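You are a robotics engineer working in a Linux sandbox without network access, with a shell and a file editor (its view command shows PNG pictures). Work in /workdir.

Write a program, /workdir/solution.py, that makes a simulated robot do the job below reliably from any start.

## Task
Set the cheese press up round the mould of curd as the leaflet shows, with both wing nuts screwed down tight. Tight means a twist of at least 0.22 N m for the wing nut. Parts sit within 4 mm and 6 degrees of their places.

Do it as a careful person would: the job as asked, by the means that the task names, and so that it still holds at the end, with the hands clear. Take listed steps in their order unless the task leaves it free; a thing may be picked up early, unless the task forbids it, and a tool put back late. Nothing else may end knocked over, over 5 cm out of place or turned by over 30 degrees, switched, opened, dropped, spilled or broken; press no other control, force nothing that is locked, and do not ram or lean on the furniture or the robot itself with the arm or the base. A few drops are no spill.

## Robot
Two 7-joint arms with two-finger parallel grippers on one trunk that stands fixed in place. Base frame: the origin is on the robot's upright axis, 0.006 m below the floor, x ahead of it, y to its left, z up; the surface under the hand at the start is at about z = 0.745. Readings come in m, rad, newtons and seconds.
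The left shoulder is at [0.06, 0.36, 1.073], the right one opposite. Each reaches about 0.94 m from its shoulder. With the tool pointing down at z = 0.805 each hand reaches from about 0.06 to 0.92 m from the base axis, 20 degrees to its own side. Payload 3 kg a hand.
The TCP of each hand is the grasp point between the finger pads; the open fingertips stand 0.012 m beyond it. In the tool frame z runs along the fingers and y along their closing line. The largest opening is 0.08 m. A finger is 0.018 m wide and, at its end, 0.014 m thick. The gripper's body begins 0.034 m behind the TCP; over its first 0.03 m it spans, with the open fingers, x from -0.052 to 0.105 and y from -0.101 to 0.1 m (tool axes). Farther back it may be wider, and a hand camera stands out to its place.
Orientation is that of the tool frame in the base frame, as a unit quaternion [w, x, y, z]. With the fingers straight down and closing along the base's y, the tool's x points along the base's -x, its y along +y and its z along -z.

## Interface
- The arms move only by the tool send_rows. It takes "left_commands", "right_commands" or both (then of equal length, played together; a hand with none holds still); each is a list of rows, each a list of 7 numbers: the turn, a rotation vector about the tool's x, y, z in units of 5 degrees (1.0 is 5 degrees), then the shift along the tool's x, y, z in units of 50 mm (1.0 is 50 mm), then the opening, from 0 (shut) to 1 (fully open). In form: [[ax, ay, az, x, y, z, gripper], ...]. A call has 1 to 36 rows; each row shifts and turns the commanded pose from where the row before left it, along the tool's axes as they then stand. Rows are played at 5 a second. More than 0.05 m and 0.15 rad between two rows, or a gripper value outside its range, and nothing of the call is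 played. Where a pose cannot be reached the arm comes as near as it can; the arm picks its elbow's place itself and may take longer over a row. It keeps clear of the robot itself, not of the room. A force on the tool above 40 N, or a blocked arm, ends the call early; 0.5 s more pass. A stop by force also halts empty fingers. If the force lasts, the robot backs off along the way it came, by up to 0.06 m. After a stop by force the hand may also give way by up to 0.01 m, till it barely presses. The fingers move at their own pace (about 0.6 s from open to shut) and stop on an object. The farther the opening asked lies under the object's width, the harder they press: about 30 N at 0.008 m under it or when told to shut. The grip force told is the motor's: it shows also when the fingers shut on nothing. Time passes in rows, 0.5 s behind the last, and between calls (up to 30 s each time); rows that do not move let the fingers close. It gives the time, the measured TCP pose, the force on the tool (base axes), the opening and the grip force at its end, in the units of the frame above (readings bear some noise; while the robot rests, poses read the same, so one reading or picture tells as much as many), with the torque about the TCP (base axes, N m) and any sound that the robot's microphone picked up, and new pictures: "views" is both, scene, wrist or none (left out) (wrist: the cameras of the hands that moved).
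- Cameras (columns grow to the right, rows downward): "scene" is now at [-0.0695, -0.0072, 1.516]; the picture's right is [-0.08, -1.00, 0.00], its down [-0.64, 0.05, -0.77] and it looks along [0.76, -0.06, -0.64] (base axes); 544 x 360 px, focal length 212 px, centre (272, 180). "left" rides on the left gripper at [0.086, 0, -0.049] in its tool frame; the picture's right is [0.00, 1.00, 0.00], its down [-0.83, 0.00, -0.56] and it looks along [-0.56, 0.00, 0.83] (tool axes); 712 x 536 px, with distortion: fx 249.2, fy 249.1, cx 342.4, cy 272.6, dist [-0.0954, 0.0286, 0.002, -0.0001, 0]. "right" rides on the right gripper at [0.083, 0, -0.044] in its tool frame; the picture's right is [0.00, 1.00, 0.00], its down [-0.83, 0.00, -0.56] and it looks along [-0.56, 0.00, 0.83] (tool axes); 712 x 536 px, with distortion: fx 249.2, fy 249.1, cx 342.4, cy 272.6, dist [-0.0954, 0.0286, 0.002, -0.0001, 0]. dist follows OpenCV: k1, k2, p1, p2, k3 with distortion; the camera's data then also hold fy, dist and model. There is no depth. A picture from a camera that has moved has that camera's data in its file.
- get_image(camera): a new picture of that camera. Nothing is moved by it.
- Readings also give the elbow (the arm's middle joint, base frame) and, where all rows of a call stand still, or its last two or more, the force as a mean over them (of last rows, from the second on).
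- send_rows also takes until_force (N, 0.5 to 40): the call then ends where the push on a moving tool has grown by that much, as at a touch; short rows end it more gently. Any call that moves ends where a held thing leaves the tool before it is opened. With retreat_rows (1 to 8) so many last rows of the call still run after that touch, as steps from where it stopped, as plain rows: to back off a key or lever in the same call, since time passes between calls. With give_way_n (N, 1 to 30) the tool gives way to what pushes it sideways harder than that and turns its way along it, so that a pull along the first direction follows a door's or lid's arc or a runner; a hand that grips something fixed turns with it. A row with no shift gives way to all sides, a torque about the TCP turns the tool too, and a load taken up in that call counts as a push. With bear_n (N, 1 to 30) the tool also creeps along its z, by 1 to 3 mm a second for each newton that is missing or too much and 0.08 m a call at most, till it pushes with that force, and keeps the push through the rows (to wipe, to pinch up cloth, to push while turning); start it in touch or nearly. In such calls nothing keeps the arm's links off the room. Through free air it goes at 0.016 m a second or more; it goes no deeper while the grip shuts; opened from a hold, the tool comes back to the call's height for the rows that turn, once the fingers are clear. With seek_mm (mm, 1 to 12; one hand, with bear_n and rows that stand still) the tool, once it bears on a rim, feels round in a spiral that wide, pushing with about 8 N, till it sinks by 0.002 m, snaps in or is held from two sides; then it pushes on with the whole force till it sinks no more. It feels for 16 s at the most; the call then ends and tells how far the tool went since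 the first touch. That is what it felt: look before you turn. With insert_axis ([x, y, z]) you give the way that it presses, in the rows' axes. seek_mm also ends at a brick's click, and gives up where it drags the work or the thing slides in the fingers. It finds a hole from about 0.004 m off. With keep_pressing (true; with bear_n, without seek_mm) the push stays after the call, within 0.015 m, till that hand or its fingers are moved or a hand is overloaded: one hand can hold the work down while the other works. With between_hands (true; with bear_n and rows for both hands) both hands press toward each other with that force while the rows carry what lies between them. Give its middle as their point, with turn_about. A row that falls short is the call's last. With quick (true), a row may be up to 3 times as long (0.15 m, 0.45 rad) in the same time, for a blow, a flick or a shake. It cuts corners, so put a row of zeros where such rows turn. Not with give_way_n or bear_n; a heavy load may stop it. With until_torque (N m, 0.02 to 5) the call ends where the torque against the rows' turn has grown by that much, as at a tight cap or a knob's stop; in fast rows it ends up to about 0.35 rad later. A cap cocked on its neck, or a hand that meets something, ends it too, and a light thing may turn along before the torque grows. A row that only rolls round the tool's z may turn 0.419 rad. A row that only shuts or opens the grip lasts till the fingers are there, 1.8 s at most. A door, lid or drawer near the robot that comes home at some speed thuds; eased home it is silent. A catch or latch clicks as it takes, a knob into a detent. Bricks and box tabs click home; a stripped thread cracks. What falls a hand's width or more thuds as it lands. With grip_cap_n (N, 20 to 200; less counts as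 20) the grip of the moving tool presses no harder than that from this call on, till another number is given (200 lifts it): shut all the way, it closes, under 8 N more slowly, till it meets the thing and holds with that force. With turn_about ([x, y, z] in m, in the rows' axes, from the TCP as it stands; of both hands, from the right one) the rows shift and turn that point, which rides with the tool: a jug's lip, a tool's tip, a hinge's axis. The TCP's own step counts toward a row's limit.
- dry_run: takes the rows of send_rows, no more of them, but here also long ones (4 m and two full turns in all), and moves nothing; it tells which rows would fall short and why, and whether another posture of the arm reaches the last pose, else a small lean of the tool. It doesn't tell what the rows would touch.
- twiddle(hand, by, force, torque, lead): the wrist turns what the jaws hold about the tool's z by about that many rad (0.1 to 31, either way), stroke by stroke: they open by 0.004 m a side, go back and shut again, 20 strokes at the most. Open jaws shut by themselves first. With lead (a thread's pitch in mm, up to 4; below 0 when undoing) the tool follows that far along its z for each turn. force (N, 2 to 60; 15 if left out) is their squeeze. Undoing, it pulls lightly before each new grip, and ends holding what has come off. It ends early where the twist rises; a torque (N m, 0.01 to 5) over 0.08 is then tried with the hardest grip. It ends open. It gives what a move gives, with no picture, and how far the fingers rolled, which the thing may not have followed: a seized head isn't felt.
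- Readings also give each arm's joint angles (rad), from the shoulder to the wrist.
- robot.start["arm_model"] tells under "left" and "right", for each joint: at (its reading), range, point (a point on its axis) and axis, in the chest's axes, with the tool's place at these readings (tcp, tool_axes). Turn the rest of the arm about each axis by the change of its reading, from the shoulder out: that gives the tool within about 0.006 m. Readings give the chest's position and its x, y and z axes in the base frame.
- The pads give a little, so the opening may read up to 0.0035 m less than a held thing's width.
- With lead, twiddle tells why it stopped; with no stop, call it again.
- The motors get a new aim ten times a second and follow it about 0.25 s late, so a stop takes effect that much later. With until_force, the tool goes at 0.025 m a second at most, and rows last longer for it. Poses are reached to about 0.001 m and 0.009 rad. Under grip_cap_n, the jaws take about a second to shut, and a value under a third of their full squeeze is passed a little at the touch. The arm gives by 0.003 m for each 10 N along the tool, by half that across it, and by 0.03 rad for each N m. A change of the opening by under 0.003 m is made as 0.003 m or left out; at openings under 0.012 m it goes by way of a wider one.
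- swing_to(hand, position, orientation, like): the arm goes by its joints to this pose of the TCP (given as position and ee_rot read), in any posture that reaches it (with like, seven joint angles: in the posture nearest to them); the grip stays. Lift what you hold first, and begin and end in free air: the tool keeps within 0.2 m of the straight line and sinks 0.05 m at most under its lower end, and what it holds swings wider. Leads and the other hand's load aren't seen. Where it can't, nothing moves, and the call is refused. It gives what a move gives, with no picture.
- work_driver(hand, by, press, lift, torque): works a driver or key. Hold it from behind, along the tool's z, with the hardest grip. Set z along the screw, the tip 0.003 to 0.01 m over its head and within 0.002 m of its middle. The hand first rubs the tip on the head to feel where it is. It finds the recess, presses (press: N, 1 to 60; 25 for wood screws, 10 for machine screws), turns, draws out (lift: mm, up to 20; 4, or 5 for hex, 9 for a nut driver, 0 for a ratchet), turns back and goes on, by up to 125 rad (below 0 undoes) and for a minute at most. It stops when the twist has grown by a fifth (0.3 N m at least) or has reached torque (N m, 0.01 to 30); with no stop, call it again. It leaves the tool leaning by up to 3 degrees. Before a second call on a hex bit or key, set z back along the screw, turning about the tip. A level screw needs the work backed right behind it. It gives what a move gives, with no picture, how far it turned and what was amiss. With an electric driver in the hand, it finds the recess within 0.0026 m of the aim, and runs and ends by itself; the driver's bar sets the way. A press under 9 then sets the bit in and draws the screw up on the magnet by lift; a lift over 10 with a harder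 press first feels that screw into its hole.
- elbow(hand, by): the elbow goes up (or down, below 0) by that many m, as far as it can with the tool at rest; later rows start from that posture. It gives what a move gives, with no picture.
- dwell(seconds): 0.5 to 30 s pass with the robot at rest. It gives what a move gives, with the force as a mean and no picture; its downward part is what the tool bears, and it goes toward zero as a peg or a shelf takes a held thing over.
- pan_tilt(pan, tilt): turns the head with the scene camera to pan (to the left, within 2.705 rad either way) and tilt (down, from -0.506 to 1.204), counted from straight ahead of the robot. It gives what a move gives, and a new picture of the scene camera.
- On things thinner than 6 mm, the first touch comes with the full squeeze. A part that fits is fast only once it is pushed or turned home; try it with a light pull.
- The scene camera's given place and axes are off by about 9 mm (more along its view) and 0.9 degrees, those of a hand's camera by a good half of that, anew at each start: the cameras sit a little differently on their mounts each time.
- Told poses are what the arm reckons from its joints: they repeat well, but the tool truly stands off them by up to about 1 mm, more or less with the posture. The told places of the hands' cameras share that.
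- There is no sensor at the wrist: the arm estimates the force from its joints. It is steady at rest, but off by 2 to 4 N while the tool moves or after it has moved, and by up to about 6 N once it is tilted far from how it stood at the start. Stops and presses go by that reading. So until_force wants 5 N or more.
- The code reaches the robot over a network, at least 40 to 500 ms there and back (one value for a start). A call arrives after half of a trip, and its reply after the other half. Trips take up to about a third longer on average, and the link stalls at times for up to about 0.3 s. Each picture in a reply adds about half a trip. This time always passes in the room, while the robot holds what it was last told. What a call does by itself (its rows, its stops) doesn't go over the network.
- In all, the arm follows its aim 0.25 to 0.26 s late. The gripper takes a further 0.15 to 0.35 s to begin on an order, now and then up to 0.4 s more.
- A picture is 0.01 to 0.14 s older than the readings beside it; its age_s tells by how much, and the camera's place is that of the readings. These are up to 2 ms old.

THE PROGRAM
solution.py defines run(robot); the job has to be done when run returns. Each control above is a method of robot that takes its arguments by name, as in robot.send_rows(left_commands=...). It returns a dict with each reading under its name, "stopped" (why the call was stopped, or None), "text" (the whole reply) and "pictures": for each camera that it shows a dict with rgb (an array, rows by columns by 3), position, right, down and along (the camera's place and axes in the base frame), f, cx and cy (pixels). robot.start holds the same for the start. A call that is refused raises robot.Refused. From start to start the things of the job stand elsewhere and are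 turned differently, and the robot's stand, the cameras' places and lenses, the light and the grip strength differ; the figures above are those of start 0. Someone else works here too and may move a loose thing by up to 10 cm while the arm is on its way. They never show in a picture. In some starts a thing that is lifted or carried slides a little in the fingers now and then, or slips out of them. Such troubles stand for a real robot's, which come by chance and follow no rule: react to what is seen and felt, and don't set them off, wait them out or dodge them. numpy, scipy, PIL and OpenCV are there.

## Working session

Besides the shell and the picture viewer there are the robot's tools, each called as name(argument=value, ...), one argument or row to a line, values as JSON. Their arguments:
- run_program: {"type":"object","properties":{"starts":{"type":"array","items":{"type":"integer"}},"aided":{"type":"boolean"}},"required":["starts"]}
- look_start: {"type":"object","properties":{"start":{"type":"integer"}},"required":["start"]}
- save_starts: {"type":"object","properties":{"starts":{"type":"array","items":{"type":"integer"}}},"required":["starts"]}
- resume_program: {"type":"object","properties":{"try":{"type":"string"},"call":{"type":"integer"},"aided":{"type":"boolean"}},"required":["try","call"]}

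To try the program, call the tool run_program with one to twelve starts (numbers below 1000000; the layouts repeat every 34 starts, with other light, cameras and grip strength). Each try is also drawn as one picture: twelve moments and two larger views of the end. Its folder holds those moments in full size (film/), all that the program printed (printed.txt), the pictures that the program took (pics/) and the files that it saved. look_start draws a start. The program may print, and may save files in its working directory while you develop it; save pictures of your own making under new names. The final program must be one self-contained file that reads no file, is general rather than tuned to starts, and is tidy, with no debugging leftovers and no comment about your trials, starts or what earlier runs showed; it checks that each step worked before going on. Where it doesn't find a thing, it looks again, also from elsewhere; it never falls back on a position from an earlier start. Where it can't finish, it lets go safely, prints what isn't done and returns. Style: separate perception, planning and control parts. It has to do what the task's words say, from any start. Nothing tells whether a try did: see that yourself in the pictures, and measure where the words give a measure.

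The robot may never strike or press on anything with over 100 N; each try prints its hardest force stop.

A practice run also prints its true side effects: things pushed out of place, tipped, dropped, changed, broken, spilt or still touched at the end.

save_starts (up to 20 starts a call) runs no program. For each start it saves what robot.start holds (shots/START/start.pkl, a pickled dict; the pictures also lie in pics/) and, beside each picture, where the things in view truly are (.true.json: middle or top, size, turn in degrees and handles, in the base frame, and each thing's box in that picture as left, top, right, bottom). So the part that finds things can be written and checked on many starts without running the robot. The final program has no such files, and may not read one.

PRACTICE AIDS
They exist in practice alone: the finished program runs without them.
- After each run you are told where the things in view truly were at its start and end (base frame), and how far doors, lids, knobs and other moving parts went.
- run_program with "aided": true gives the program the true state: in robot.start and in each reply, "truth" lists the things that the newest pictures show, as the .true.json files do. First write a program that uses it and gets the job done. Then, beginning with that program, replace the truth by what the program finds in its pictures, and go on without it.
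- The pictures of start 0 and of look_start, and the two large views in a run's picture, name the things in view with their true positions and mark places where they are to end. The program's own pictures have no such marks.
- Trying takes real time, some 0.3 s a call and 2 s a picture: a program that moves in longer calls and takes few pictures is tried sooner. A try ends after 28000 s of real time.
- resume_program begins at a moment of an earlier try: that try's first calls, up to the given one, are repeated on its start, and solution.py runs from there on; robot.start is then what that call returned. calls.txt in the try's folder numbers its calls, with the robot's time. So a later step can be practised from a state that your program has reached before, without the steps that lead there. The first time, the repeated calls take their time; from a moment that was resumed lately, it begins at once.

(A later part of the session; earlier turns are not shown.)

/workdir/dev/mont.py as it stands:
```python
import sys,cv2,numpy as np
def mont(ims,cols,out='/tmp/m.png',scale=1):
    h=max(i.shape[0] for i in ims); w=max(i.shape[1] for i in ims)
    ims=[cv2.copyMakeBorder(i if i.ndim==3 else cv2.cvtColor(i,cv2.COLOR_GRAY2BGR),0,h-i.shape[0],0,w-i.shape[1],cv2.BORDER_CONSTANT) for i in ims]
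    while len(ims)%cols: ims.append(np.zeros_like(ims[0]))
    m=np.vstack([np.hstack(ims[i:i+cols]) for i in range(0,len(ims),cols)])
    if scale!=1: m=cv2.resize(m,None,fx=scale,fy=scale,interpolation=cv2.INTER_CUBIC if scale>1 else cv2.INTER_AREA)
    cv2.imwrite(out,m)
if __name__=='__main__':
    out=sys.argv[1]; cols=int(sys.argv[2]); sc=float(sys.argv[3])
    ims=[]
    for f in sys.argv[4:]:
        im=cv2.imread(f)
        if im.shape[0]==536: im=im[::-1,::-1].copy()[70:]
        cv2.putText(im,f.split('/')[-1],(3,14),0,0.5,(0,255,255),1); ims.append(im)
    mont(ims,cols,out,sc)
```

```bash
cd /workdir; cat src/f_control.py
```

```text
# =====================================================================================
# Control
# =====================================================================================

HOVER = 0.045
TOUCH = 7.0  # N
SURELY_TIGHT = 0.28  # N m; the job asks for 0.22
FULL_TWIST = 0.38  # N m; a moving arm reads the twist only roughly
FEED = 0.85 * PITCH / (2 * np.pi)  # of a nut for each rad of the fingers, which slip on its hub
BOUT = 0.003  # a nut is turned down by so much between two looks
PAST_THE_WINGS = 0.046
ELBOW_UP = [0, 0.25, 0, 1.66, 0, 1.24]  # rad


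class Setback(Exception):
    """A step went wrong. It may be tried again after a new look."""

    def __init__(self, what, missing=None):
        super().__init__(what)
        self.missing = missing  # a thing that was not seen at its place


class Hand:
    """Moves one arm, and keeps its last readings."""

    def __init__(self, robot, name, side):
        self.robot, self.name, self.reading = robot, name, robot.start
        chest = Pose(robot.start["chest position"], np.array(robot.start["chest axes"]).T)
        self.limb = Limb(side, chest.outer(robot.start["arm_model"][name]["point"][0]))
        self.mount, self.gap = Mount(Pose()), WIDE_OPEN
        self.load, self.hold = None, None  # the thing in the hand, and its pose in the tool's frame
        self.rules, self.watch = None, None  # how that thing is handled, and watched

    @property
    def pose(self):
        w, x, y, z = self.reading[self.name + "_ee_rot"]
        return Pose(self.reading[self.name + "_position"],
                    Rotation.from_quat([x, y, z, w]).as_matrix())

    @property
    def width(self):
        return self.reading[self.name + "_gripper_width"]

    @property
    def grips(self):
        return max(self.rules.width - 0.005, 0.0015) < self.width < self.rules.width + 0.003

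    @property
    def slouch(self):
        """How far, in rad, the arm has drifted from the posture with its elbow up."""
        return np.abs(self.reading[self.name + "_joint angles"])[[2, 4]].max()

    def order(self, control, **arguments):
        """Use one of the robot's controls, and check that the load is still there."""
        try:
            self.reading = getattr(self.robot, control)(**arguments)
        except self.robot.Refused as refusal:
            raise Setback(f"the robot refused: {refusal}") from refusal
        if self.load:
            self.load.pose = self.pose @ self.hold
            if not self.grips:
                name, self.load = self.load.shape.name, None
                raise Setback(f"the {name} has left the fingers")

    def raise_elbow(self):
        position, orientation, joints = (list(self.reading[self.name + key])
                                         for key in ("_position", "_ee_rot", "_joint angles"))
        with suppress(Setback):
            self.order("swing_to", hand=self.name, position=position, orientation=orientation,
                       like=ELBOW_UP + joints[6:])

    def follow(self, poses, **options):
        """Take the tool through the poses, a row each. Returns whether it was stopped."""
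        rows = []
        for before, after in zip([self.pose, *poses], poses):
            step = before.inverse() @ after
            rows.append(np.r_[np.degrees(rotvec(step.R)) / 5, step.p / 0.05,
                              self.gap / WIDE_OPEN].tolist())
        for start in range(0, len(rows), 36):
            self.order("send_rows", **{self.name + "_commands": rows[start:start + 36]}, **options)
            if self.reading["stopped"]:
                return True
        return False

    def move(self, goal, step=0.03):
        """Go straight to the goal through free air."""
        if self.follow(list(self.limb.between(self.pose, goal, step, 7.5))):
            raise Setback(f"the {self.name} arm was {self.reading['stopped']}")

    def feel(self, goal, force=TOUCH, step=0.004):
        """Go slowly to the goal, but only up to a touch. Returns whether there was one."""
        return self.follow(list(self.limb.between(self.pose, goal, step)), until_force=force)

    def home_in(self, goal, force=TOUCH + 2):
        """Come down to the goal in stages, each of which makes up for the last one's error."""
        heights = [h for h in (0.008, 0.004, 0) if self.pose.p[2] - goal.p[2] > 1.5 * h]
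        return any(self.feel(goal + height * Z, force) for height in heights)

    def set_gap(self, gap, **options):
        if gap != self.gap:
            self.gap = gap
            self.follow([self.pose] * 2, **options)

    def release(self):
        self.load = None
        self.set_gap(self.rules.gap)

    def start_thread(self):
        self.follow([self.pose @ standing((0, 0, 0), by) for by in range(10, 91, 10)], bear_n=5)

    def screw(self, depth):
        """Turn the gripped nut down. Returns about how far it went, and whether it went stiffly."""
        self.order("twiddle", hand=self.name, by=depth / FEED, lead=1000 * PITCH, torque=FULL_TWIST)
        gone, stopped = self.reading["fingers rolled"] * FEED, self.reading["stopped"]
        self.set_gap(PAST_THE_WINGS)
        return gone, bool(stopped) or gone < 0.7 * depth

    def unwind(self):
        """Roll the wrist back from the end of its range."""
        roll = self.limb.side * (np.degrees(self.reading[self.name + "_joint angles"][6]) + 45)
        self.follow([self.pose @ standing((0, 0, 0), by * np.sign(roll))
                     for by in np.arange(10, abs(roll) - 110, 10)])

    def squeeze(self, force):
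        """Shut the jaws and open them again. Returns the twist about the upright that this made.

        The arm rests meanwhile, so that the error of its reading drops out.
        """
        twists = []
        for gap, cap in ((self.gap, 200), (0, force), (self.gap, 200)):
            self.set_gap(gap, grip_cap_n=cap)
            twists.append(self.reading[self.name + "_ft_torque"][2])
        return np.dot(twists, [-0.5, 1, -0.5])

    def look(self):
        picture = self.robot.get_image(camera=self.name)["pictures"][self.name]
        return View(picture, self.mount, self.pose, self.width)


class Fitter:
    """Sets the press up, step by step."""

    def __init__(self, robot):
        self.robot, self.scene = robot, Scene(ROUGH_TABLE)
        self.hands = [Hand(robot, "left", 1), Hand(robot, "right", -1)]
        self.planner = Planner(self.scene, [hand.limb for hand in self.hands])
        self.rounds = itertools.count()
        self.tight, self.in_doubt = False, None

    # ---- getting about

    def travel(self, hand, goal):
        corners = self.planner.route(hand.limb, hand.pose, goal, hand.width, hand.load)
        if corners is None:
            raise Setback(f"the {hand.name} arm finds no free way")
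        for corner in corners:
            hand.move(corner, 0.02 if hand.load else 0.03)

    def park(self, hand):
        rest = self.planner.rest_pose(hand.limb)
        if norm(hand.pose.p - rest.p) > 0.02:
            self.travel(hand, rest)
        if hand.slouch > 0.5:
            hand.raise_elbow()

    def engage(self, limb):
        """The hand of that arm, with the other one out of its way."""
        hand, other = sorted(self.hands, key=lambda hand: hand.limb is not limb)
        self.park(other)
        if hand.slouch > 0.8:
            self.park(hand)
        return hand

    # ---- looking round

    def tour(self):
        """Views of the whole table, by one hand after the other."""
        views, round_number = [], next(self.rounds)
        for limb in self.planner.limbs:
            hand = self.engage(limb)
            for pose in survey_poses(limb, round_number):
                self.travel(hand, pose)
                hand.set_gap(WIDE_OPEN)
                views.append(hand.look())
        return views

    def close_views(self, point):
        """Views of the table round a point, from lower down."""
        limb = min(self.planner.limbs, key=lambda limb: norm(point - limb.shoulder))
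        hand, views = self.engage(limb), []
        away = bearing(point - limb.shoulder) + 20 * np.sin(2.0 * next(self.rounds))
        room = self.planner.room_test(limb, hand.pose, WIDE_OPEN, None)
        for ahead, aside in ((0.07, 0.0), (0.02, 0.05), (0.0, -0.04)):
            poses = (tool_pose(point + turn(Z, away) @ (ahead - back, aside, rise), away)
                     for rise, back in lattice([0.14, 0.20, 0.30], np.arange(0, 0.25, 0.03)))
            pose = next((p for p in poses if limb.strain(p) < 1 and room(p) > 0.025), None)
            if pose:
                self.travel(hand, pose)
                views.append(hand.look())
        return views

    def survey(self):
        """Calibrate the hands' cameras and find all the things."""
        for hand in self.hands:
            hand.move(hand.pose + max(ROUGH_TABLE + 0.36 - hand.pose.p[2], 0) * Z)
        views = []
        for needed in CONVINCING + np.array([0.2, 0.1, 0]):
            fresh = self.tour()
            views += fresh
            missing = [f"{hand.name} hand's fingers" for hand in self.hands
                       if calibrate([view for view in views if view.mount is hand.mount]) < 0.5]
            missing = missing or self.scene.take_stock(LARGE_THINGS, fresh, None, needed)
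            if not missing:
                board = self.scene.all(BOARD)[0]
                fresh = self.close_views(board.pose.p)
                missing = self.scene.take_stock(FITTINGS, fresh, board, needed)
            if not missing:
                return self.scene.stake_out()
        raise Setback("can't find: " + ", ".join(missing))

    def measure(self, thing, views, slack, freedom=ON_ITS_SUPPORT):
        """The thing's pose as the views show it, within slack of where it is thought to be."""
        others = self.scene.others(thing, *(hand.load for hand in self.hands))
        seen = fit(settle(thing, views, others, slack), views, freedom, others)
        if evidence(seen, views, others) < 0.45:
            raise Setback(f"the {thing.shape.name} is not where it was expected", thing)
        return seen.pose

    def follow_base(self, views):
        base = self.scene.base
        self.scene.move(base, self.measure(base, views, 0.014))
        return base.pose

    def approach(self, hand, thing, hover_over):
        """Come to hover over a thing, wherever the camera shows it to be on arrival."""
        self.in_doubt = thing
        for _ in range(3):
            side = self.planner.side_view(hand.limb, hand.pose, hover_over(thing), hand.width)
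            self.travel(hand, side)
            views = [hand.look()]
            thing.pose = self.measure(thing, views, 0.014)
            self.travel(hand, hover_over(thing))
            views.append(hand.look())
            latest = self.measure(thing, views[1:], 0.014)
            if norm(latest.p - thing.pose.p) < 0.004:
                freedom = UPRIGHT if self.scene.sunk(thing) else ABOUT_LEVEL
                freedom = ASKEW if thing.pose.tilt > 2 else freedom
                thing.pose = fit(thing, views, freedom, self.scene.others(thing)).pose
                return
            thing.pose = latest
        raise Setback(f"the {thing.shape.name} doesn't keep its place")

    # ---- taking and seating parts

    def seat_for(self, step, guide_pose=None):
        """A step's seat, reckoned from what guides it if that has been measured."""
        base = guide_pose + -step.guide_level * Z if guide_pose else self.scene.base.pose
        return Seat(step.place(base), step.entry - step.level)

    def bring_within_reach(self, thing, seat):
        """A plan to take the thing to its seat; it is first brought nearer where need be."""
        for _ in range(6):
            plan = not thing.fallen and self.planner.transfer(thing, seat)
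            if plan and plan.cost < 4.5:
                return plan
            shift = self.planner.shift(thing, seat)
            if isinstance(shift, Drag):
                self.slide(shift)
            elif shift:
                self.set_down(self.take(thing, shift), shift.seat)
            elif plan:
                return plan
            else:
                break
        raise Setback(f"the {thing.shape.name} is out of reach")

    def slide(self, drag):
        """Bear on a bar with shut fingertips, and slide it over the table."""
        hand, bar = self.engage(drag.limb), drag.bar
        poses = [place @ drag.press for place in drag.track]
        hand.set_gap(0)
        self.approach(hand, bar, lambda bar: bar.pose @ drag.press + 0.025 * Z)
        start = bar.pose @ drag.press
        if norm(start.p - poses[0].p) > 0.006:
            return
        if not hand.feel(start + -0.008 * Z, 6, 0.002) or hand.pose.p[2] > start.p[2] + 0.006:
            raise Setback(f"the fingers did not meet the {bar.shape.name}")
        offset = hand.pose.p - poses[0].p - 0.002 * Z
        stopped = hand.follow([pose + offset for leg in zip(poses[:1] + poses, poses)
                               for pose in hand.limb.between(*leg, 0.008, 3)])
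        bar.pose = standing(flat((hand.pose @ drag.press.inverse()).p) + self.scene.table * Z,
                            drag.track[-1].yaw)
        hand.move(hand.pose + 0.025 * Z)
        if stopped:
            raise Setback(f"the {bar.shape.name} would not slide")
        bar.pose = self.measure(bar, [hand.look()], 0.014)

    def take(self, thing, plan):
        """Grip the thing and lift it clear. Returns the hand that holds it."""
        hand = self.engage(plan.limb)
        self.planner.tried.append(plan.grasp.on(thing))
        self.poise(hand, thing, plan.grasp)
        self.grip(hand, thing, plan.grasp)
        hand.load, hand.watch = thing, HoldWatch(thing.shape, hand.hold, hand.look())
        hand.hold = hand.watch.hold
        hand.move(hand.pose + max(hand.rules.lift, self.scene.sunk(thing) + 0.01) * Z, 0.006)
        return hand

    def poise(self, hand, thing, grasp):
        hand.rules = grasp.rules
        hand.set_gap(grasp.rules.gap)
        self.approach(hand, thing, lambda thing: grasp.on(thing) + HOVER * Z)

    def grip(self, hand, thing, grasp):
        goal = grasp.on(thing)
        if (hand.home_in(goal) and hand.pose.p[2] > goal.p[2] + 0.003
                and tip_level(hand.pose, hand.gap) > thing.lowest):
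            raise Setback(f"the fingers met something above the {thing.shape.name}")
        hand.set_gap(0)
        if not hand.grips:
            raise Setback(f"the fingers did not get the {thing.shape.name}")
        hand.hold = centred(hand.pose.inverse() @ thing.pose,
                            replace(grasp, cant=0).on(thing).inverse() @ thing.pose)

    def check_hold(self, hand, view):
        """See how the load lies in the fingers."""
        if not hand.watch.update(view):
            raise Setback(f"the {hand.load.shape.name} has turned in the fingers")
        hand.hold = hand.watch.hold
        hand.load.pose = hand.pose @ hand.hold
        view.load = hand.load.at(hand.load.pose)
        return view

    def carry_to(self, hand, seat):
        """The pose from which the load can be let down on to a seat."""
        cost, pose = self.planner.placing(hand.limb, hand.load, hand.rules, hand.hold, seat)
        if cost >= BARRED:
            raise Setback(f"the {hand.load.shape.name} can't be seated as it is held")
        return pose + (seat.entry + 0.018) * Z

    def set_down(self, hand, seat):
        self.travel(hand, self.carry_to(hand, seat))
        self.check_hold(hand, hand.look())
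        hand.move(self.carry_to(hand, seat))
        self.let_down(hand)

    def let_down(self, hand):
        """Lower the load till it meets what is under it, and let go of it there."""
        thing = hand.load
        lowest = min(thing.lowest, tip_level(hand.pose, hand.rules.gap) - 0.003)
        hand.feel(hand.pose + (self.scene.table - 0.003 - lowest) * Z, step=0.002)
        hand.release()
        thing.pose = self.scene.resting(thing, self.scene.others(thing)).pose
        hand.move(hand.pose + 0.04 * Z, 0.01)

    def sight_seat(self, hand, step):
        """Carry the load over its seat, and measure that seat from two sides on the way."""
        hover, views = self.carry_to(hand, self.seat_for(step)), []
        for pose in self.planner.sighting_poses(hand.limb, hand.pose, hover, hand.width, hand.load):
            self.travel(hand, pose)
            views.append(self.check_hold(hand, hand.look()))
        return self.seat_for(step, self.measure_guide(step, views))

    def measure_guide(self, step, views):
        if step.guide not in PLAY:
            return self.measure(self.scene.all(step.guide)[0], views, 0.005, ABOUT_LEVEL)
        if step.shape is not TOP_BAR:
            guide = Thing(step.guide, self.follow_base(views))
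            return fit(guide, views, PLAY[step.guide], reaches=(2, 1.5, 1.5)).pose
        # The top bar hides the base, so the nearer spring has to show that the press is in place.
        spring = min(self.scene.all(SPRING), key=lambda one: norm(one.pose.p - views[-1].eye.p))
        self.measure(spring, views, 0.003)
        guide = Thing(step.guide, self.scene.base.pose)
        return settle(guide, views, (), 0.002, PLAY[step.guide], swing=0.1).pose

    def enter(self, hand, seat, offset):
        """Start the load on its way down to a seat. Returns whether all its foot has got in."""
        load, depth = hand.load, min(seat.entry, 0.009)
        if not hand.home_in(seated_pose(hand, seat) + offset + (seat.entry + 0.003) * Z):
            hand.feel(hand.pose + -(depth + 0.003) * Z, step=0.002)
        self.check_hold(hand, hand.look())
        foot = load.pose.outer(flat(load.shape.skin))
        return foot[:, 2].max() < seat.pose.p[2] + seat.entry - 0.003

    def lower(self, hand, seat):
        """Let the load go on down. Returns whether it has come to its seat.

        It is not pressed there, since the bars rock on the pusher.
        """
        for _ in range(3):
            height = hand.load.pose.p[2] - seat.pose.p[2]
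            hand.feel(hand.pose + (hand.rules.drop - height) * Z, step=0.003)
            if hand.load.pose.p[2] - seat.pose.p[2] < hand.rules.slack:
                return True
            self.check_hold(hand, hand.look())
            height = hand.load.pose.p[2] - seat.pose.p[2]
            hand.feel(seated_pose(hand, seat) + (height + 0.003) * Z)
        return False

    def insert(self, hand, step):
        """Let the load down on to its seat, and let go of it once it is there."""
        thing = hand.load
        for attempt in range(8):
            if attempt % 2 == 0:
                seat = self.sight_seat(hand, step)
            offset = 0.0005 * np.sqrt(attempt) * heading(137.5 * attempt)
            if self.enter(hand, seat, offset) and self.lower(hand, seat):
                hand.release()
                thing.pose = standing(flat(thing.pose.p) + seat.pose.p[2] * Z, thing.pose.yaw)
                hand.move(hand.pose + max(seat.entry, HOVER) * Z, 0.015)
                return
            if hand.feel(hand.pose + (seat.pose.p[2] + seat.entry + 0.015 - thing.lowest) * Z, 12):
                hand.release()
                break
            self.check_hold(hand, hand.look())
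        raise Setback(f"the {thing.shape.name} won't go home")

    def install(self, step):
        seat = self.seat_for(step)
        thing = self.in_doubt = self.planner.next_part(step.shape)
        hand = self.take(thing, self.bring_within_reach(thing, seat))
        self.insert(hand, step)
        thing.pose = self.measure(thing, [hand.look()], 0.003)
        if not self.scene.seated(step):
            raise Setback(f"the {thing.shape.name} sits off its place")

    # ---- screwing the nuts down

    @contextmanager
    def steadied(self, nut):
        """Gives the hand that is to turn a nut, while the other one holds the loose base down."""
        def unfitness(hand):
            across = hand.limb.side * (nut.pose.p - self.scene.base.pose.p)[1] < 0
            return hand.limb.strain(self.nut_grasp(hand, nut).on(nut) + HOVER * Z) + 10 * across

        hand, helper = sorted(self.hands, key=unfitness)
        pose = self.planner.steadying(helper.limb, nut)
        if not pose:
            raise Setback("there is no room to hold the base down")
        self.park(hand)
        helper.set_gap(0)
        self.travel(helper, pose + 0.03 * Z)
        try:
            if not helper.feel(pose + -0.008 * Z) or helper.pose.p[2] > pose.p[2] + 0.006:
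                raise Setback("the fingers did not meet the base")
            helper.follow([helper.pose] * 6, bear_n=14, keep_pressing=True)
            yield hand
        finally:
            helper.move(helper.pose + 0.03 * Z, 0.01)

    def nut_grasp(self, hand, nut):
        """The grasp of a nut's hub that leaves the wrist room to turn it on."""
        return min((Grasp(NUT_ON_ITS_ROD, axes) for axes in facings(nut)),
                   key=lambda grasp: abs(hand.limb.roll(grasp.on(nut)) - 40))

    def see_wings(self, nut, view):
        nut.pose = Pose(nut.pose.p, self.measure(nut, [view], 0.005).R)

    def holds_tight(self, hand, nut):
        """Whether the nut stands the twist of jaws that shut askew on its wings."""
        try:
            self.see_wings(nut, hand.look())
        except Setback:  # the base has given way, and taken the nut from between the jaws
            return False
        askew = self.nut_grasp(hand, nut).on(nut) @ standing((0, 0, 0), 50)
        hand.move(Pose(hand.pose.p, askew.R))
        return any(hand.squeeze(force) > SURELY_TIGHT for force in (20, 30))

    def screw_down(self, nut, tight):
        """Screw a nut down till it meets its washer, or on till it is tight."""
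        down = self.scene.table + NUT_DOWN
        with self.steadied(nut) as hand:
            for _ in range(12):
                grasp, reckoned = self.nut_grasp(hand, nut), nut.pose.p[2]
                self.poise(hand, nut, grasp)
                nut.pose += (reckoned - nut.pose.p[2]) / 2 * Z
                self.grip(hand, nut, grasp)
                height = nut.pose.p[2] - down
                if height > 0.0045:
                    hand.start_thread()
                gone, stiff = hand.screw(BOUT if tight else np.clip(height, BOUT / 20, BOUT))
                nut.pose += -min(gone, height + 0.001) * Z
                done = height < BOUT
                if tight:
                    done = stiff and height - gone < 0.002 and self.holds_tight(hand, nut)
                hand.move(hand.pose + HOVER * Z, 0.015)
                hand.unwind()
                view = hand.look()
                self.follow_base([view])
                self.see_wings(nut, view)
                if done:
                    return
        raise Setback("a wing nut won't go down tight")

    def tighten(self):
        """The bars rock on the pusher, so one nut comes tight only once the other one is down."""
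        other, one = sorted(self.scene.all(NUT), key=lambda nut: nut.pose.p[1])
        for nut, tight in ((one, False), (other, True), (one, True)):
            self.screw_down(nut, tight)
        self.tight = True

    # ---- setbacks

    def free_hands(self):
        """Put down what the hands hold, and lift them clear of everything."""
        for hand in self.hands:
            if hand.load:
                self.put_aside(hand)
            hand.set_gap(hand.gap or min(hand.width + 0.012, WIDE_OPEN))
            hand.move(self.planner.way_up(hand.limb, hand.pose, hand.width), 0.012)

    def recover(self, setback):
        """Free the hands, and find the part and everything else anew."""
        self.free_hands()
        views = self.tour()
        for lost in dict.fromkeys([setback.missing or self.in_doubt, self.in_doubt]):
            found = self.scene.refresh(views, lost)
            point = lost.pose.p if found else flat(lost.pose.p) + self.scene.table * Z
            views += self.close_views(point)
            self.scene.refresh(views, lost)

    def put_aside(self, hand):
        """Put the load down on a free part of the table or, failing that, right where it is."""
        for pose in itertools.islice(self.planner.lay_bys(hand.limb, hand.pose, hand.load), 10):
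            with suppress(Setback):
                self.travel(hand, pose)
                break
            if not hand.load:
                return
        self.let_down(hand)

    def do(self, step):
        if step.shape is PIN and not self.tight:
            self.tighten()
        if not self.scene.seated(step):
            self.install(step)

    def persevere(self, step):
        """Do a step, with a new look round after each setback."""
        setback = None
        for _ in range(10):
            try:
                if setback:
                    print(f"Looking again: {setback}.")
                    self.recover(setback)
                return self.do(step)
            except Setback as latest:
                setback = latest
        raise setback

    def withdraw(self):
        with suppress(Setback):
            self.free_hands()
        for hand in self.hands:
            with suppress(Setback):
                self.park(hand)

    def assemble(self):
        to_do = list(STEPS)
        try:
            self.survey()
            while to_do:
                self.persevere(to_do[0])
                to_do.pop(0)
            print("The press is set up, and both wing nuts are tight.")
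        except Exception as trouble:  # whatever it is, the hands still have to let go safely
            print(f"Giving up: {trouble}.")
            print("Not fitted:", ", ".join(step.shape.name for step in to_do) + ".")
            if not self.tight:
                print("The wing nuts are not tight.")
        self.withdraw()


def seated_pose(hand, seat):
    """The tool's pose that puts the load upright on its seat, with the least turn."""
    now = hand.load.pose
    upright = Pose(seat.pose.p, aligning(now.R[:, 2], Z) @ now.R)
    if hand.load.shape in BARS:
        upright = min(same_looks(hand.load.shape, seat.pose), key=upright.angle_to)
    return upright @ hand.hold.inverse()


def centred(hold, planned):
    """A part's pose in the hand once the pads have brought it to their middle."""
    hold = hold.turned(aligning(hold.R @ planned.R[1], Y), PAD_MIDDLE * Z)
    return hold + (planned.p[1] - hold.p[1]) * Y


def run(robot):
    Fitter(robot).assemble()
```

```bash
cd /workdir; cat runs/029_start384/printed.txt | tail -30; ls runs/029_start384; sed -n '300,640p' runs/029_start384/calls.txt | cut -c1-150 | head -100; cat dev/sheet.py
```

```text
The press is set up, and both wing nuts are tight.
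calls.txt
film
film.png
pics
printed.txt
solution.py
300 515.0 s send_rows
301 519.5 s send_rows
302 523.2 s send_rows
303 524.1 s send_rows
304 524.2 s get_image
305 525.8 s send_rows
306 526.0 s get_image
307 527.7 s send_rows
308 528.5 s send_rows
309 529.5 s send_rows
310 531.6 s send_rows
311 531.7 s get_image
312 532.8 s send_rows
313 534.2 s send_rows
314 535.6 s send_rows
315 535.8 s get_image
316 540.6 s send_rows
317 543.6 s send_rows
318 545.3 s send_rows
319 545.5 s get_image
320 546.7 s send_rows
321 546.8 s get_image
322 549.6 s send_rows
323 550.5 s send_rows
324 551.6 s send_rows
325 553.1 s send_rows
326 553.2 s get_image
327 555.0 s send_rows
328 557.4 s send_rows
329 560.2 s send_rows
330 561.6 s send_rows
331 561.7 s get_image
332 563.4 s send_rows
333 563.6 s get_image
334 565.0 s send_rows
335 565.9 s send_rows
336 566.7 s send_rows
337 568.7 s send_rows
338 568.9 s get_image
339 570.5 s send_rows
340 570.6 s get_image
341 571.9 s send_rows
342 572.9 s send_rows
343 573.8 s send_rows
344 575.7 s send_rows
345 575.8 s get_image
346 577.6 s send_rows
347 577.8 s get_image
348 579.8 s send_rows
349 580.0 s get_image
350 581.6 s send_rows
351 581.8 s get_image
352 583.3 s send_rows
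353 584.1 s send_rows
354 585.0 s send_rows
355 587.2 s send_rows
356 587.3 s get_image
357 588.5 s send_rows
358 588.6 s get_image
359 590.7 s send_rows
360 590.8 s get_image
361 592.1 s send_rows
362 592.2 s get_image
363 593.9 s send_rows
364 594.0 s get_image
365 595.7 s send_rows
366 595.9 s get_image
367 597.4 s send_rows
368 598.4 s send_rows
369 599.3 s send_rows
370 601.4 s send_rows
371 601.5 s get_image
372 603.3 s send_rows
373 603.4 s get_image
374 604.6 s send_rows
375 605.8 s send_rows
376 607.8 s send_rows
377 608.0 s get_image
378 609.2 s send_rows
379 610.4 s send_rows
380 611.8 s send_rows
381 612.0 s get_image
382 613.5 s send_rows
383 616.4 s send_rows
384 616.6 s get_image
385 618.3 s send_rows
386 618.5 s get_image
387 621.5 s send_rows
388 622.5 s send_rows
389 623.4 s send_rows
390 625.0 s send_rows
391 625.2 s get_image
392 627.1 s send_rows
393 631.1 s send_rows
394 633.8 s send_rows
395 635.8 s send_rows
396 635.9 s get_image
397 637.3 s send_rows
398 637.4 s get_image
399 639.7 s send_rows
"sheet.py run from to [cols] [scale]: the program's pictures of a try"
import sys,glob,cv2,os
from mont import mont
r,a,b=sys.argv[1],int(sys.argv[2]),int(sys.argv[3]); cols=int(sys.argv[4]) if len(sys.argv)>4 else 6; sc=float(sys.argv[5]) if len(sys.argv)>5 else .4
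F=sorted((int(os.path.basename(f).split('_')[0]),f) for f in glob.glob(f'/workdir/runs/{r}/pics/*.png')); out=[]
for n,f in F:
    if a<=n<=b:
        im=cv2.imread(f)[::-1,::-1]
        if 'crop' in sys.argv: im=im[40:340,220:520]
        im=cv2.resize(im,None,fx=sc,fy=sc,interpolation=cv2.INTER_AREA if sc<1 else cv2.INTER_CUBIC); cv2.putText(im,str(n),(3,16),0,.55,(0,255,255),2); out.append(im)
mont(out,cols)
```

```bash
cd /workdir; cat src/b_shapes.py src/d_scene.py
```

```text
# =====================================================================================
# The shapes of the things
# =====================================================================================

ROD_X = 0.088
ROD_TOP = 0.246
BASE_TOP = 0.030
NUT_DOWN = 0.2315  # the level of a nut that meets its washer
PITCH = 0.00125
BOARD_TOP = 0.008
PEDESTAL_TOP = 0.018
PAD_MIDDLE = 0.005  # beyond the TCP


def bar_shape(name, height, colour, holes):
    return Shape(name, [Box((0.2196, 0.0356, height - 0.0004), (0, 0, height / 2), colour)],
                 [((x, 0, height), 0.005 if x else 0.0045) for x in holes], period=180)


THREADS = Shape("threads", [Cylinder(0.0038, ROD_TOP - 0.014, ROD_TOP - 0.0008, "steel", x=x)
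                            for x in (-ROD_X, ROD_X)],
                [((x, 0, ROD_TOP), 0.0031) for x in (-ROD_X, ROD_X)], period=180)
CENTRE_HOLE = Shape("centre hole", [Box((0.12, 0.0356, 0.0156), (0, 0, 0.2203), "walnut")],
                    [((0, 0, 0.2283), 0.0045)], period=180)
IRONWORK = Shape("rods and ring",
                 [*THREADS.solids,
                  *(Cylinder(radius, BASE_TOP, top, "steel", x=x) for x in (-ROD_X, ROD_X)
                    for radius, top in ((0.004, ROD_TOP - 0.021), (0.008, BASE_TOP + 0.0015)))],
                 [*THREADS.rings, ((0, 0, 0.036), 0.0675)], period=180)
BASE = Shape("press base",
             [Box((0.238, 0.148, 0.0278), (0, 0, BASE_TOP / 2), "wood"), *IRONWORK.solids],
             IRONWORK.rings, period=180, crispness=0.65)
BOARD = Shape("fittings board", [Box((0.199, 0.199, 0.0074), (0, 0, BOARD_TOP / 2), "oak")],
              period=90)
LEAFLET = Shape("leaflet", [Box((0.42, 0.002, 0.297), (0, -0.028, 0.1325), "white",
                                turn(X, -27))],
                period=360, mark=Box((0.42, 0.02, 0.01), (0, -0.085, 0.005), "white"))
TRAY = Shape("whey tray", [Cylinder(0.0619, 0.001, 0.0235, "blue")], [((0, 0, 0.0235), 0.0581)])
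MOULD = Shape("cheese mould", [Cylinder(0.045, 0.001, 0.0795, "cream")], [((0, 0, 0.0795), 0.0414)])
FOLLOWER = Shape("follower disc", [Cylinder(0.0401, 0.0005, 0.0095, "orange"),
                                   Cylinder(0.0108, 0.0095, 0.0308, "orange")])
PUSHER = Shape("pusher block", [Cylinder(0.020, 0, 0.0594, "wood")], [((0, 0, 0), 0.0125)])
SEAM = Shape("pusher's seam", [Cylinder(0.0185, 0, 0.0594)], [((0, 0, 0.0243), 0.020)])
PRESSURE_BAR = bar_shape("pressure bar", 0.018, "wood", (-ROD_X, ROD_X))
TOP_BAR = bar_shape("top bar", 0.016, "walnut", (-ROD_X, 0, ROD_X))
BARS = (PRESSURE_BAR, TOP_BAR)
SPRING = Shape("press spring", [Cylinder(0.0099, 0.0022, 0.0387, "green")],
               [((0, 0, level), 0.0063) for level in (0.0022, 0.0387)], crispness=0.66)
WASHER = Shape("steel washer", [Cylinder(0.0119, 0.0023, 0.0027, "steel")],
               [((0, 0, 0.0027), 0.0046)])
WING = np.array([(8.3, 4.2), (18.4, 9.5), (19.3, 18.6), (17.5, 21.4), (13.0, 21.7), (9.8, 18.7),
                 (7.2, 11.1)]) / 1000
NUT = Shape("wing nut", [Cylinder(0.0088, 0.0003, 0.0108, "brass"),
                         *(Plate(WING * [side, 1], 0.0037, "brass") for side in (-1, 1))],
            [((0, 0, 0.0108), 0.0047)], period=180, crispness=0.52)
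PIN = Shape("gauge pin", [Cylinder(0.0079, 0.0683, 0.0817, "red"),
                          Cylinder(0.0035, 0, 0.068, "brass")], crispness=0.42)
FENCE = Shape("end of the known room", [Box((0.8, 0.2, 1.0), (0, -0.1, 0.5))])
SWEEP = Shape("room for a hand that turns a nut", [Cylinder(0.17, 0.02, 0.6)])
STANDS = {PIN: Shape("socket", [Cylinder(0.010, 0, 0.026)]),
          SPRING: Shape("peg", [Cylinder(0.004, 0, 0.026)]),
          WASHER: Shape("pedestal", [Cylinder(0.007, -0.010, -0.001), Cylinder(0.002, 0, 0.005)])}

# The attitudes in which a part may come to rest when it has fallen over.
ON_ITS_SIDE = turn(X, 90)
FALLS = {**dict.fromkeys((MOULD, PUSHER, SPRING, PIN), [ON_ITS_SIDE]),
         NUT: [turn(X, 126), *(ON_ITS_SIDE @ turn(Z, roll) for roll in (-20, 0, 20))]}


@dataclass(frozen=True)
class Step:
    """A part's place in the press."""

    shape: Shape
    x: float  # along the base
    level: float  # of the part's foot above the table
    entry: float  # the level from which it has to be let straight down
    guide: Shape = IRONWORK  # the thing that it is aimed by
    guide_level: float = 0.0

    def place(self, base_pose):
        return base_pose @ Pose((self.x, 0, self.level))


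def on_both_rods(shape, level):
    return [Step(shape, x, level, ROD_TOP, THREADS) for x in (-ROD_X, ROD_X)]


STEPS = [Step(TRAY, 0, 0.031, 0.039),
         Step(MOULD, 0, 0.035, 0.055),
         Step(FOLLOWER, 0, 0.085, 0.115, MOULD, 0.035),
         Step(PUSHER, 0, 0.095, 0.117, FOLLOWER, 0.085),
         Step(PRESSURE_BAR, 0, 0.155, ROD_TOP, THREADS),
         *on_both_rods(SPRING, 0.173),
         Step(TOP_BAR, 0, 0.213, ROD_TOP, THREADS),
         *on_both_rods(WASHER, 0.229),
         *on_both_rods(NUT, 0.239),
         Step(PIN, 0, 0.173, 0.229, CENTRE_HOLE)]


CONVINCING = 0.55  # the evidence at which a thing counts as seen


def settle(guess, views, others, slack, freedom=ON_ITS_SUPPORT, swing=0):
    """The best fit of a thing within slack of a guess, and turned by up to swing from it.

    A small thing that stands upright may always be turned any way.
    """
    shape, pivot = guess.shape, guess.core.mean(0)
    pixel = min(norm(view.eye.p - pivot) / view.focal[0] for view in views)
    step = max(0.001, min(2 * pixel, slack / 6))
    swing = swing or (700 * slack if shape.extent > 0.1 or guess.fallen else shape.period / 2)
    guesses = [guess.at(guess.pose.turned(turn(Z, by), pivot))
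               for by in span(swing, np.degrees(2 * step / shape.extent))]
    rises = span(slack, 2 * step) if freedom is UPRIGHT else [0]
    shifts = lattice(span(slack, step), span(slack, step), rises)
    return fit(search(guesses, views, shifts, others), views, freedom, others)


def best_views(thing, views, others, count=4):
    """The views that show the most of a thing from nearest."""
    def worth(view):
        return view.shows(thing.core, others).mean() / norm(view.eye.p - thing.middle)

    return sorted(views, key=worth)[-count:]


def sighting(guess, views, others, freedom):
    """The evidence for a thing near a rough guess, and that thing. One view alone isn't trusted."""
    views = best_views(guess, views, others)
    thing = settle(guess, views, others, 0.014, freedom, 180 * guess.fallen)
    if 0.3 < evidence(thing, views, others) < 0.9:
        thing = settle(thing, views, others, 0.014, freedom)
    shown = sum(view.shows(thing.core, others).mean() > 0.15 for view in views)
    return evidence(thing, views, others) * min(shown / 2, 1), thing


def right_way_round(pusher, views, others):
    """A fallen pusher's pose as it is or end for end, whichever has the seam where it shows."""
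    views = best_views(pusher, views, others, 3)
    return max(pusher.pose, pusher.pose @ Pose(PUSHER.height * Z, turn(X, 180)),
               key=lambda pose: agreement(Thing(SEAM, pose), views, others))


def apart(thing, others):
    return all(other.distance(thing.core.mean(0)) > 0.0005
               and norm(other.middle - thing.middle) > 0.012 for other in others)


class Portrait(Shape):
    """A thing's shape, with the edges that a view shows on it in place of its outline."""

    def __init__(self, thing, view):
        super().__init__(thing.shape.name, thing.shape.solids)
        points, tangents = view.edges_on(thing)
        self.edges = thing.pose.inner(points), tangents @ thing.pose.R

    def outline(self, eye, spacing):
        return self.edges


class HoldWatch:
    """Follows how a part lies between the pads, where it may slide and swivel."""

    def __init__(self, shape, hold, view):
        """The first view is taken while the part still stands, so that its height is known."""
        tool = view.hand.pose
        held = fit(Thing(shape, tool @ hold), [view], (0.001, 0, 0, 0, 0, 0), axes=tool.R)
        self.portrait, self.hold = Portrait(held, view), tool.inverse() @ held.pose

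    def update(self, view):
        """The hold as this view shows it; None if it is far from the last one."""
        tool, extent = view.hand.pose, self.portrait.extent
        held = Thing(self.portrait, tool @ self.hold)
        swivels = span(min(12, 1.5 / extent), min(4, 0.1 / extent))
        guesses = [held.at(tool @ self.hold.turned(turn(Y, by), PAD_MIDDLE * Z)) for by in swivels]
        shifts = lattice(span(0.003, 0.001), span(0.014, 0.0007)) @ [tool.R[:, 0], Z]
        options = [(agreement(held, [view]) + 0.04, held)]
        for start in (held, search(guesses, [view], shifts)):
            moved = fit(start, [view], (0.0005, 0.0001, 0.002, 0.2, 2, 0.2), axes=tool.R,
                        pivot=tool.outer(PAD_MIDDLE * Z), reaches=(2, 1.5, 1.5))
            doubt = 0.008 * moved.pose.angle_to(held.pose)
            options.append((agreement(moved, [view]) - doubt, moved))
        sureness, held = max(options, key=first)
        if sureness < 0.3:
            return None
        self.hold = tool.inverse() @ held.pose
        return self.hold


# What there is to find, how many of it, and how far above the table it stands; large things first.
LARGE_THINGS = [(shape, 1, 0.0) for shape in
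                (BASE, LEAFLET, BOARD, TRAY, MOULD, TOP_BAR, PRESSURE_BAR, FOLLOWER, PUSHER)]
FITTINGS = [(PIN, 1, BOARD_TOP), (SPRING, 2, BOARD_TOP), (WASHER, 2, PEDESTAL_TOP),
            (NUT, 2, BOARD_TOP)]


class Scene:
    """What is known of the table and the things on it."""

    CELL = 0.004
    XS, YS = np.arange(0.44, 1.16, CELL), span(0.68, CELL)
    GRID = lattice(XS, YS, [0])

    def __init__(self, table):
        self.table, self.things = table, []
        self.bounds = np.array([(0.5, -0.44, table), (1.0, 0.44, table)])

    def all(self, shape):
        return [thing for thing in self.things if thing.shape is shape]

    @property
    def base(self):
        return self.all(BASE)[0]

    def others(self, *excepted):
        return [thing for thing in self.things if thing not in excepted]

    def on_table(self, thing):
        return (np.clip(thing.pose.p, *self.bounds) == thing.pose.p)[:2].all()

    def spots_for(self, thing):
        """Points of the table, the nearest first; for what may roll, those by the edge last."""
        spots = lattice(self.XS[::10], self.YS[::10], [self.table])
        brink = np.maximum(self.bounds[0][0] + 0.12 - spots[:, 0], 0) * (thing.shape in FALLS)
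        return spots[np.argsort(norm(spots - thing.middle) + 3 * brink)]

    def seated(self, step):
        """The part that is at this step's place, if there is one."""
        place, leeway = step.place(self.base.pose), 0.006 if step.guide is THREADS else 0.004
        for thing in self.all(step.shape):
            off = thing.pose.p - place.p
            if norm(flat(off)) < leeway and abs(off[2]) < 0.012 and thing.pose.tilt < 6:
                return thing
        return None

    def sunk(self, thing):
        """How far a part has gone down on the way to a place of its kind; 0 if it is on none."""
        return max([0] + [self.table + step.entry - thing.lowest for step in STEPS
                          if step.shape is thing.shape
                          and norm(flat(thing.pose.p - step.place(self.base.pose).p)) < 0.015])

    def loose(self, shape):
        seated = [self.seated(step) for step in STEPS]
        return [thing for thing in self.all(shape) if thing not in seated]

    def riders(self, thing):
        """What stands on the base or on the board, and goes along with it."""
        return [other for other in self.others(thing) if thing.shape in (BASE, BOARD)
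                and thing.distance(flat(other.pose.p) + (self.table + 0.004) * Z) < 0]

    def move(self, thing, pose):
        if thing.shape in (BASE, BOARD):
            pose = min(same_looks(thing.shape, pose), key=thing.pose.angle_to)
        change = pose @ thing.pose.inverse()
        for moved in (thing, *self.riders(thing)):
            moved.pose = change @ moved.pose

    def heights(self, points, things):
        """The level of what lies highest over each of the points."""
        eye = (self.table + 1000) * Z
        rays = unit(flat(points) + self.table * Z - eye)
        depth = np.min([thing.depth(eye, rays, 0) for thing in things], axis=0, initial=np.inf)
        return np.maximum(eye[2] + depth * rays[:, 2], self.table)

    def resting(self, thing, others):
        """The thing, let down and tipped till it rests on what is under it."""
        for _ in range(2):
            balance = thing.pose.outer(0.9 * thing.shape.middle)
            arms = np.c_[np.ones(len(thing.skin)), (thing.skin - balance)[:, :2]]
            gaps = thing.skin[:, 2] - self.heights(thing.skin, others)
            rise, a, b = linprog([1, 0, 0], -arms, gaps, bounds=[(-2, 2), *2 * [(-0.3, 0.3)]]).x
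            thing = thing.at(thing.pose.turned(spin((b, -a, 0)), balance) + rise * Z)
        return thing.at(thing.pose @ Pose(thing.shape.skin[:, 2].min() * (not thing.fallen) * Z))

    def take_stock(self, inventory, views, holder=None, needed=CONVINCING):
        """Find what is still missing of an inventory; on the holder, if one is given.

        The base tells the table's height. Returns the names of what is not found.
        """
        for shape, count, level in inventory:
            if len(self.all(shape)) == count:
                continue
            guesses = self.spots_like(Thing(shape, Pose()), self.GRID + (self.table + level) * Z,
                                      self.region(holder), views, self.things, 14)
            freedom = UPRIGHT if shape is BASE else ON_ITS_SUPPORT
            found = [sighting(guess, views, self.things, freedom) for guess in guesses]
            for sureness, thing in sorted(found, key=first, reverse=True):
                wanted = len(self.all(shape)) < count
                if wanted and sureness > needed and apart(thing, self.things):
                    if shape is BASE:
                        thing.pose = fit(Thing(IRONWORK, thing.pose), views, UPRIGHT).pose
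                    self.add(thing)
        return [shape.name for shape, count, _ in inventory if len(self.all(shape)) < count]

    def region(self, holder):
        """The cells under the holder; without one, those round the base once that is found."""
        if holder:
            return holder.distance(self.GRID + holder.middle[2] * Z) < 0
        middle = flat(self.base.pose.p) if self.things else self.GRID.mean(0)
        return norm(self.GRID - middle) < 0.5

    def add(self, thing):
        self.things.append(thing)
        if thing.shape is BASE:
            thing.pose = standing(thing.pose.p, wrap(thing.pose.yaw + 90, 180) - 90)
            self.table = thing.pose.p[2]
        if thing.shape in STANDS:
            self.things.append(Thing(STANDS[thing.shape], thing.pose))

    def stake_out(self):
        """Trust the table, and the room over it, only a little beyond the things that it bears."""
        skin = np.vstack([thing.skin for thing in self.things])
        self.bounds = skin.min(0) + [0.05, -0.1, 0], skin.max(0)
        self.things.append(Thing(FENCE, Pose((0.8, skin[:, 1].min() - 0.24, self.table))))

    def refresh(self, views, lost):
        """Check on all in plain view, and look for a lost thing. Returns whether that is found."""
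        if lost is not self.base:
            self.relocate(self.base, views, lost)
        for thing in self.others(lost, self.base):
            others = self.others(thing, lost)
            plain = [view for view in views if view.shows_plainly(thing, others)]
            if (thing.shape.mark.colour and thing in self.loose(thing.shape) and len(plain) > 1
                    and evidence(thing, best_views(thing, plain, others), others) < CONVINCING):
                self.relocate(thing, views, lost)
        return self.relocate(lost, views, lost)

    def relocate(self, thing, views, lost):
        """Move a thing to where the views show it, if they do. Returns whether they do."""
        riders = self.riders(thing)
        others = self.others(thing, lost, *riders)
        twins = [other for other in others if other.shape is thing.shape]
        radius, needed = (1.0, CONVINCING) if thing is lost else (0.12, CONVINCING + 0.2)
        best = None
        for guess in self.whereabouts(thing, views, others, radius):
            freedom = ASKEW if guess.pose.tilt > 2 else ON_ITS_SUPPORT
            riding = [rider.at(guess.pose @ thing.pose.inverse() @ rider.pose) for rider in riders]
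            sureness, seen = sighting(guess, views, others + riding, freedom)
            sureness -= 0.3 * norm(flat(seen.middle - thing.middle)) + 0.05 * (freedom is ASKEW)
            if sureness > needed and apart(seen, twins):
                needed, best = sureness, seen
        if best:
            two_ended = best.shape is PUSHER and best.fallen
            self.move(thing, right_way_round(best, views, others) if two_ended else best.pose)
        return bool(best)

    def whereabouts(self, thing, views, others, radius):
        """Guesses at how a thing lies that may have been moved or dropped."""
        yield thing
        for step in STEPS:
            if step.shape is thing.shape and not self.seated(step):
                yield thing.at(step.place(self.base.pose))
        ground = self.GRID + self.heights(self.GRID, others)[:, None] * Z
        wanted = norm(self.GRID - flat(thing.middle)) < radius
        spots = [thing]
        for attitude in (np.eye(3), *FALLS.get(thing.shape, ())):
            spots += self.spots_like(posed(thing.shape, attitude), ground, wanted, views, others, 6)
        for spot in spots:
            ways = {}
            for shift in lattice([-0.01, 0.01, 0], [-0.01, 0.01, 0], [0]):
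                rested = self.resting(spot.at(spot.pose + shift), others)
                height = rested.middle[2] - self.table
                ways[round(height / 0.003)] = rested.at(rested.pose + -shift)
            yield from ways.values()

    def colour_map(self, shape, points, height, views, others):
        """How much the points, that high over the ground, have the colour of a shape."""
        total, seen = np.zeros(len(points)), np.zeros(len(points))
        for view in views:
            shown = view.shows(points, others)
            sight = points[shown] - view.eye.p
            behind = points[shown] - sight * height / np.minimum(sight[:, 2:], -0.01)
            like = view.likeness(points[shown], shape.mark.colour).clip(0, 0.6)
            if shape is NUT:  # brass may have much the same tint as wood
                like *= sample(view.oddness, view.project(points[shown]))
            total[shown] += like * np.where(view.shows(behind, others), 1, 0.5)
            seen[shown] += 1
        return total / (seen + 0.5)

    def spots_like(self, model, ground, wanted, views, others, count):
        """Where, on the wanted cells of the ground, colour suggests a thing like the model."""
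        mark = model.pose.outer(model.shape.mark.skin(0.01))
        height, like = mark[:, 2].mean(), np.zeros((len(self.XS), len(self.YS)), np.float32)
        like[wanted.reshape(like.shape)] = self.colour_map(
            model.shape, ground[wanted] + height * Z, height, views, others)
        half, found = int(norm(mark[:, :2]).max() / self.CELL) + 6, []
        period = 180 if model.fallen else model.shape.period or 1
        for yaw in np.arange(0, period, min(30, 180 / half)):
            corners = (mark @ turn(Z, yaw).T)[:, 1::-1] / self.CELL + half
            inside = np.zeros((2 * half + 1, 2 * half + 1), np.float32)
            cv2.fillConvexPoly(inside, cv2.convexHull(np.round(corners).astype(np.int32)), 1)
            around = cv2.dilate(inside, np.ones((7, 7))) - inside
            score = cv2.filter2D(like, -1, inside / inside.sum() - 0.7 * around / around.sum())
            peaks = np.flatnonzero((score == cv2.dilate(score, np.ones((7, 7)))) & (score > 0.015))
            found += [(score.flat[i], ground[i], yaw) for i in peaks]
        chosen = []
        for _, point, yaw in sorted(found, key=first, reverse=True):
            if len(chosen) < count and all(norm(point - pose.p) > 0.02 for pose in chosen):
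                chosen.append(standing(point, yaw))
        return [model.at(pose @ model.pose) for pose in chosen]
```

```bash
cd /workdir/dev; ls ../runs/029_start384/pics | grep png | awk -F_ '$1>=340' | tr '\n' ' '; python sheet.py 029_start384 340 470 7 0.9 crop
```

```text
344_right.png 346_right.png 351_right.png 355_right.png 359_right.png 361_right.png 367_right.png 372_right.png 374_right.png 379_right.png 381_right.png 386_right.png 388_right.png 391_right.png 393_right.png 398_right.png 400_right.png 402_right.png 404_right.png 406_right.png 408_right.png 413_right.png 415_right.png 419_right.png 424_right.png 427_right.png 429_right.png 434_right.png 439_right.png 441_right.png 447_right.png 451_right.png 455_right.png 457_right.png 462_right.png 467_right.png 469_right.png 475_right.png 479_right.png 488_left.png 490_left.png 501_left.png 504_left.png 506_left.png 516_left.png 519_left.png 521_left.png 530_left.png 541_right.png 543_right.png 554_right.png 557_right.png 559_right.png 570_right.png 573_right.png 575_right.png 584_right.png 587_right.png 589_right.png 597_right.png 602_right.png 613_left.png 615_left.png 623_left.png 630_left.png 633_left.png 635_left.png 642_left.png 647_left.png 654_right.png 656_right.png 661_right.png 667_right.png 669_right.png 674_right.png 678_right.png 
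```

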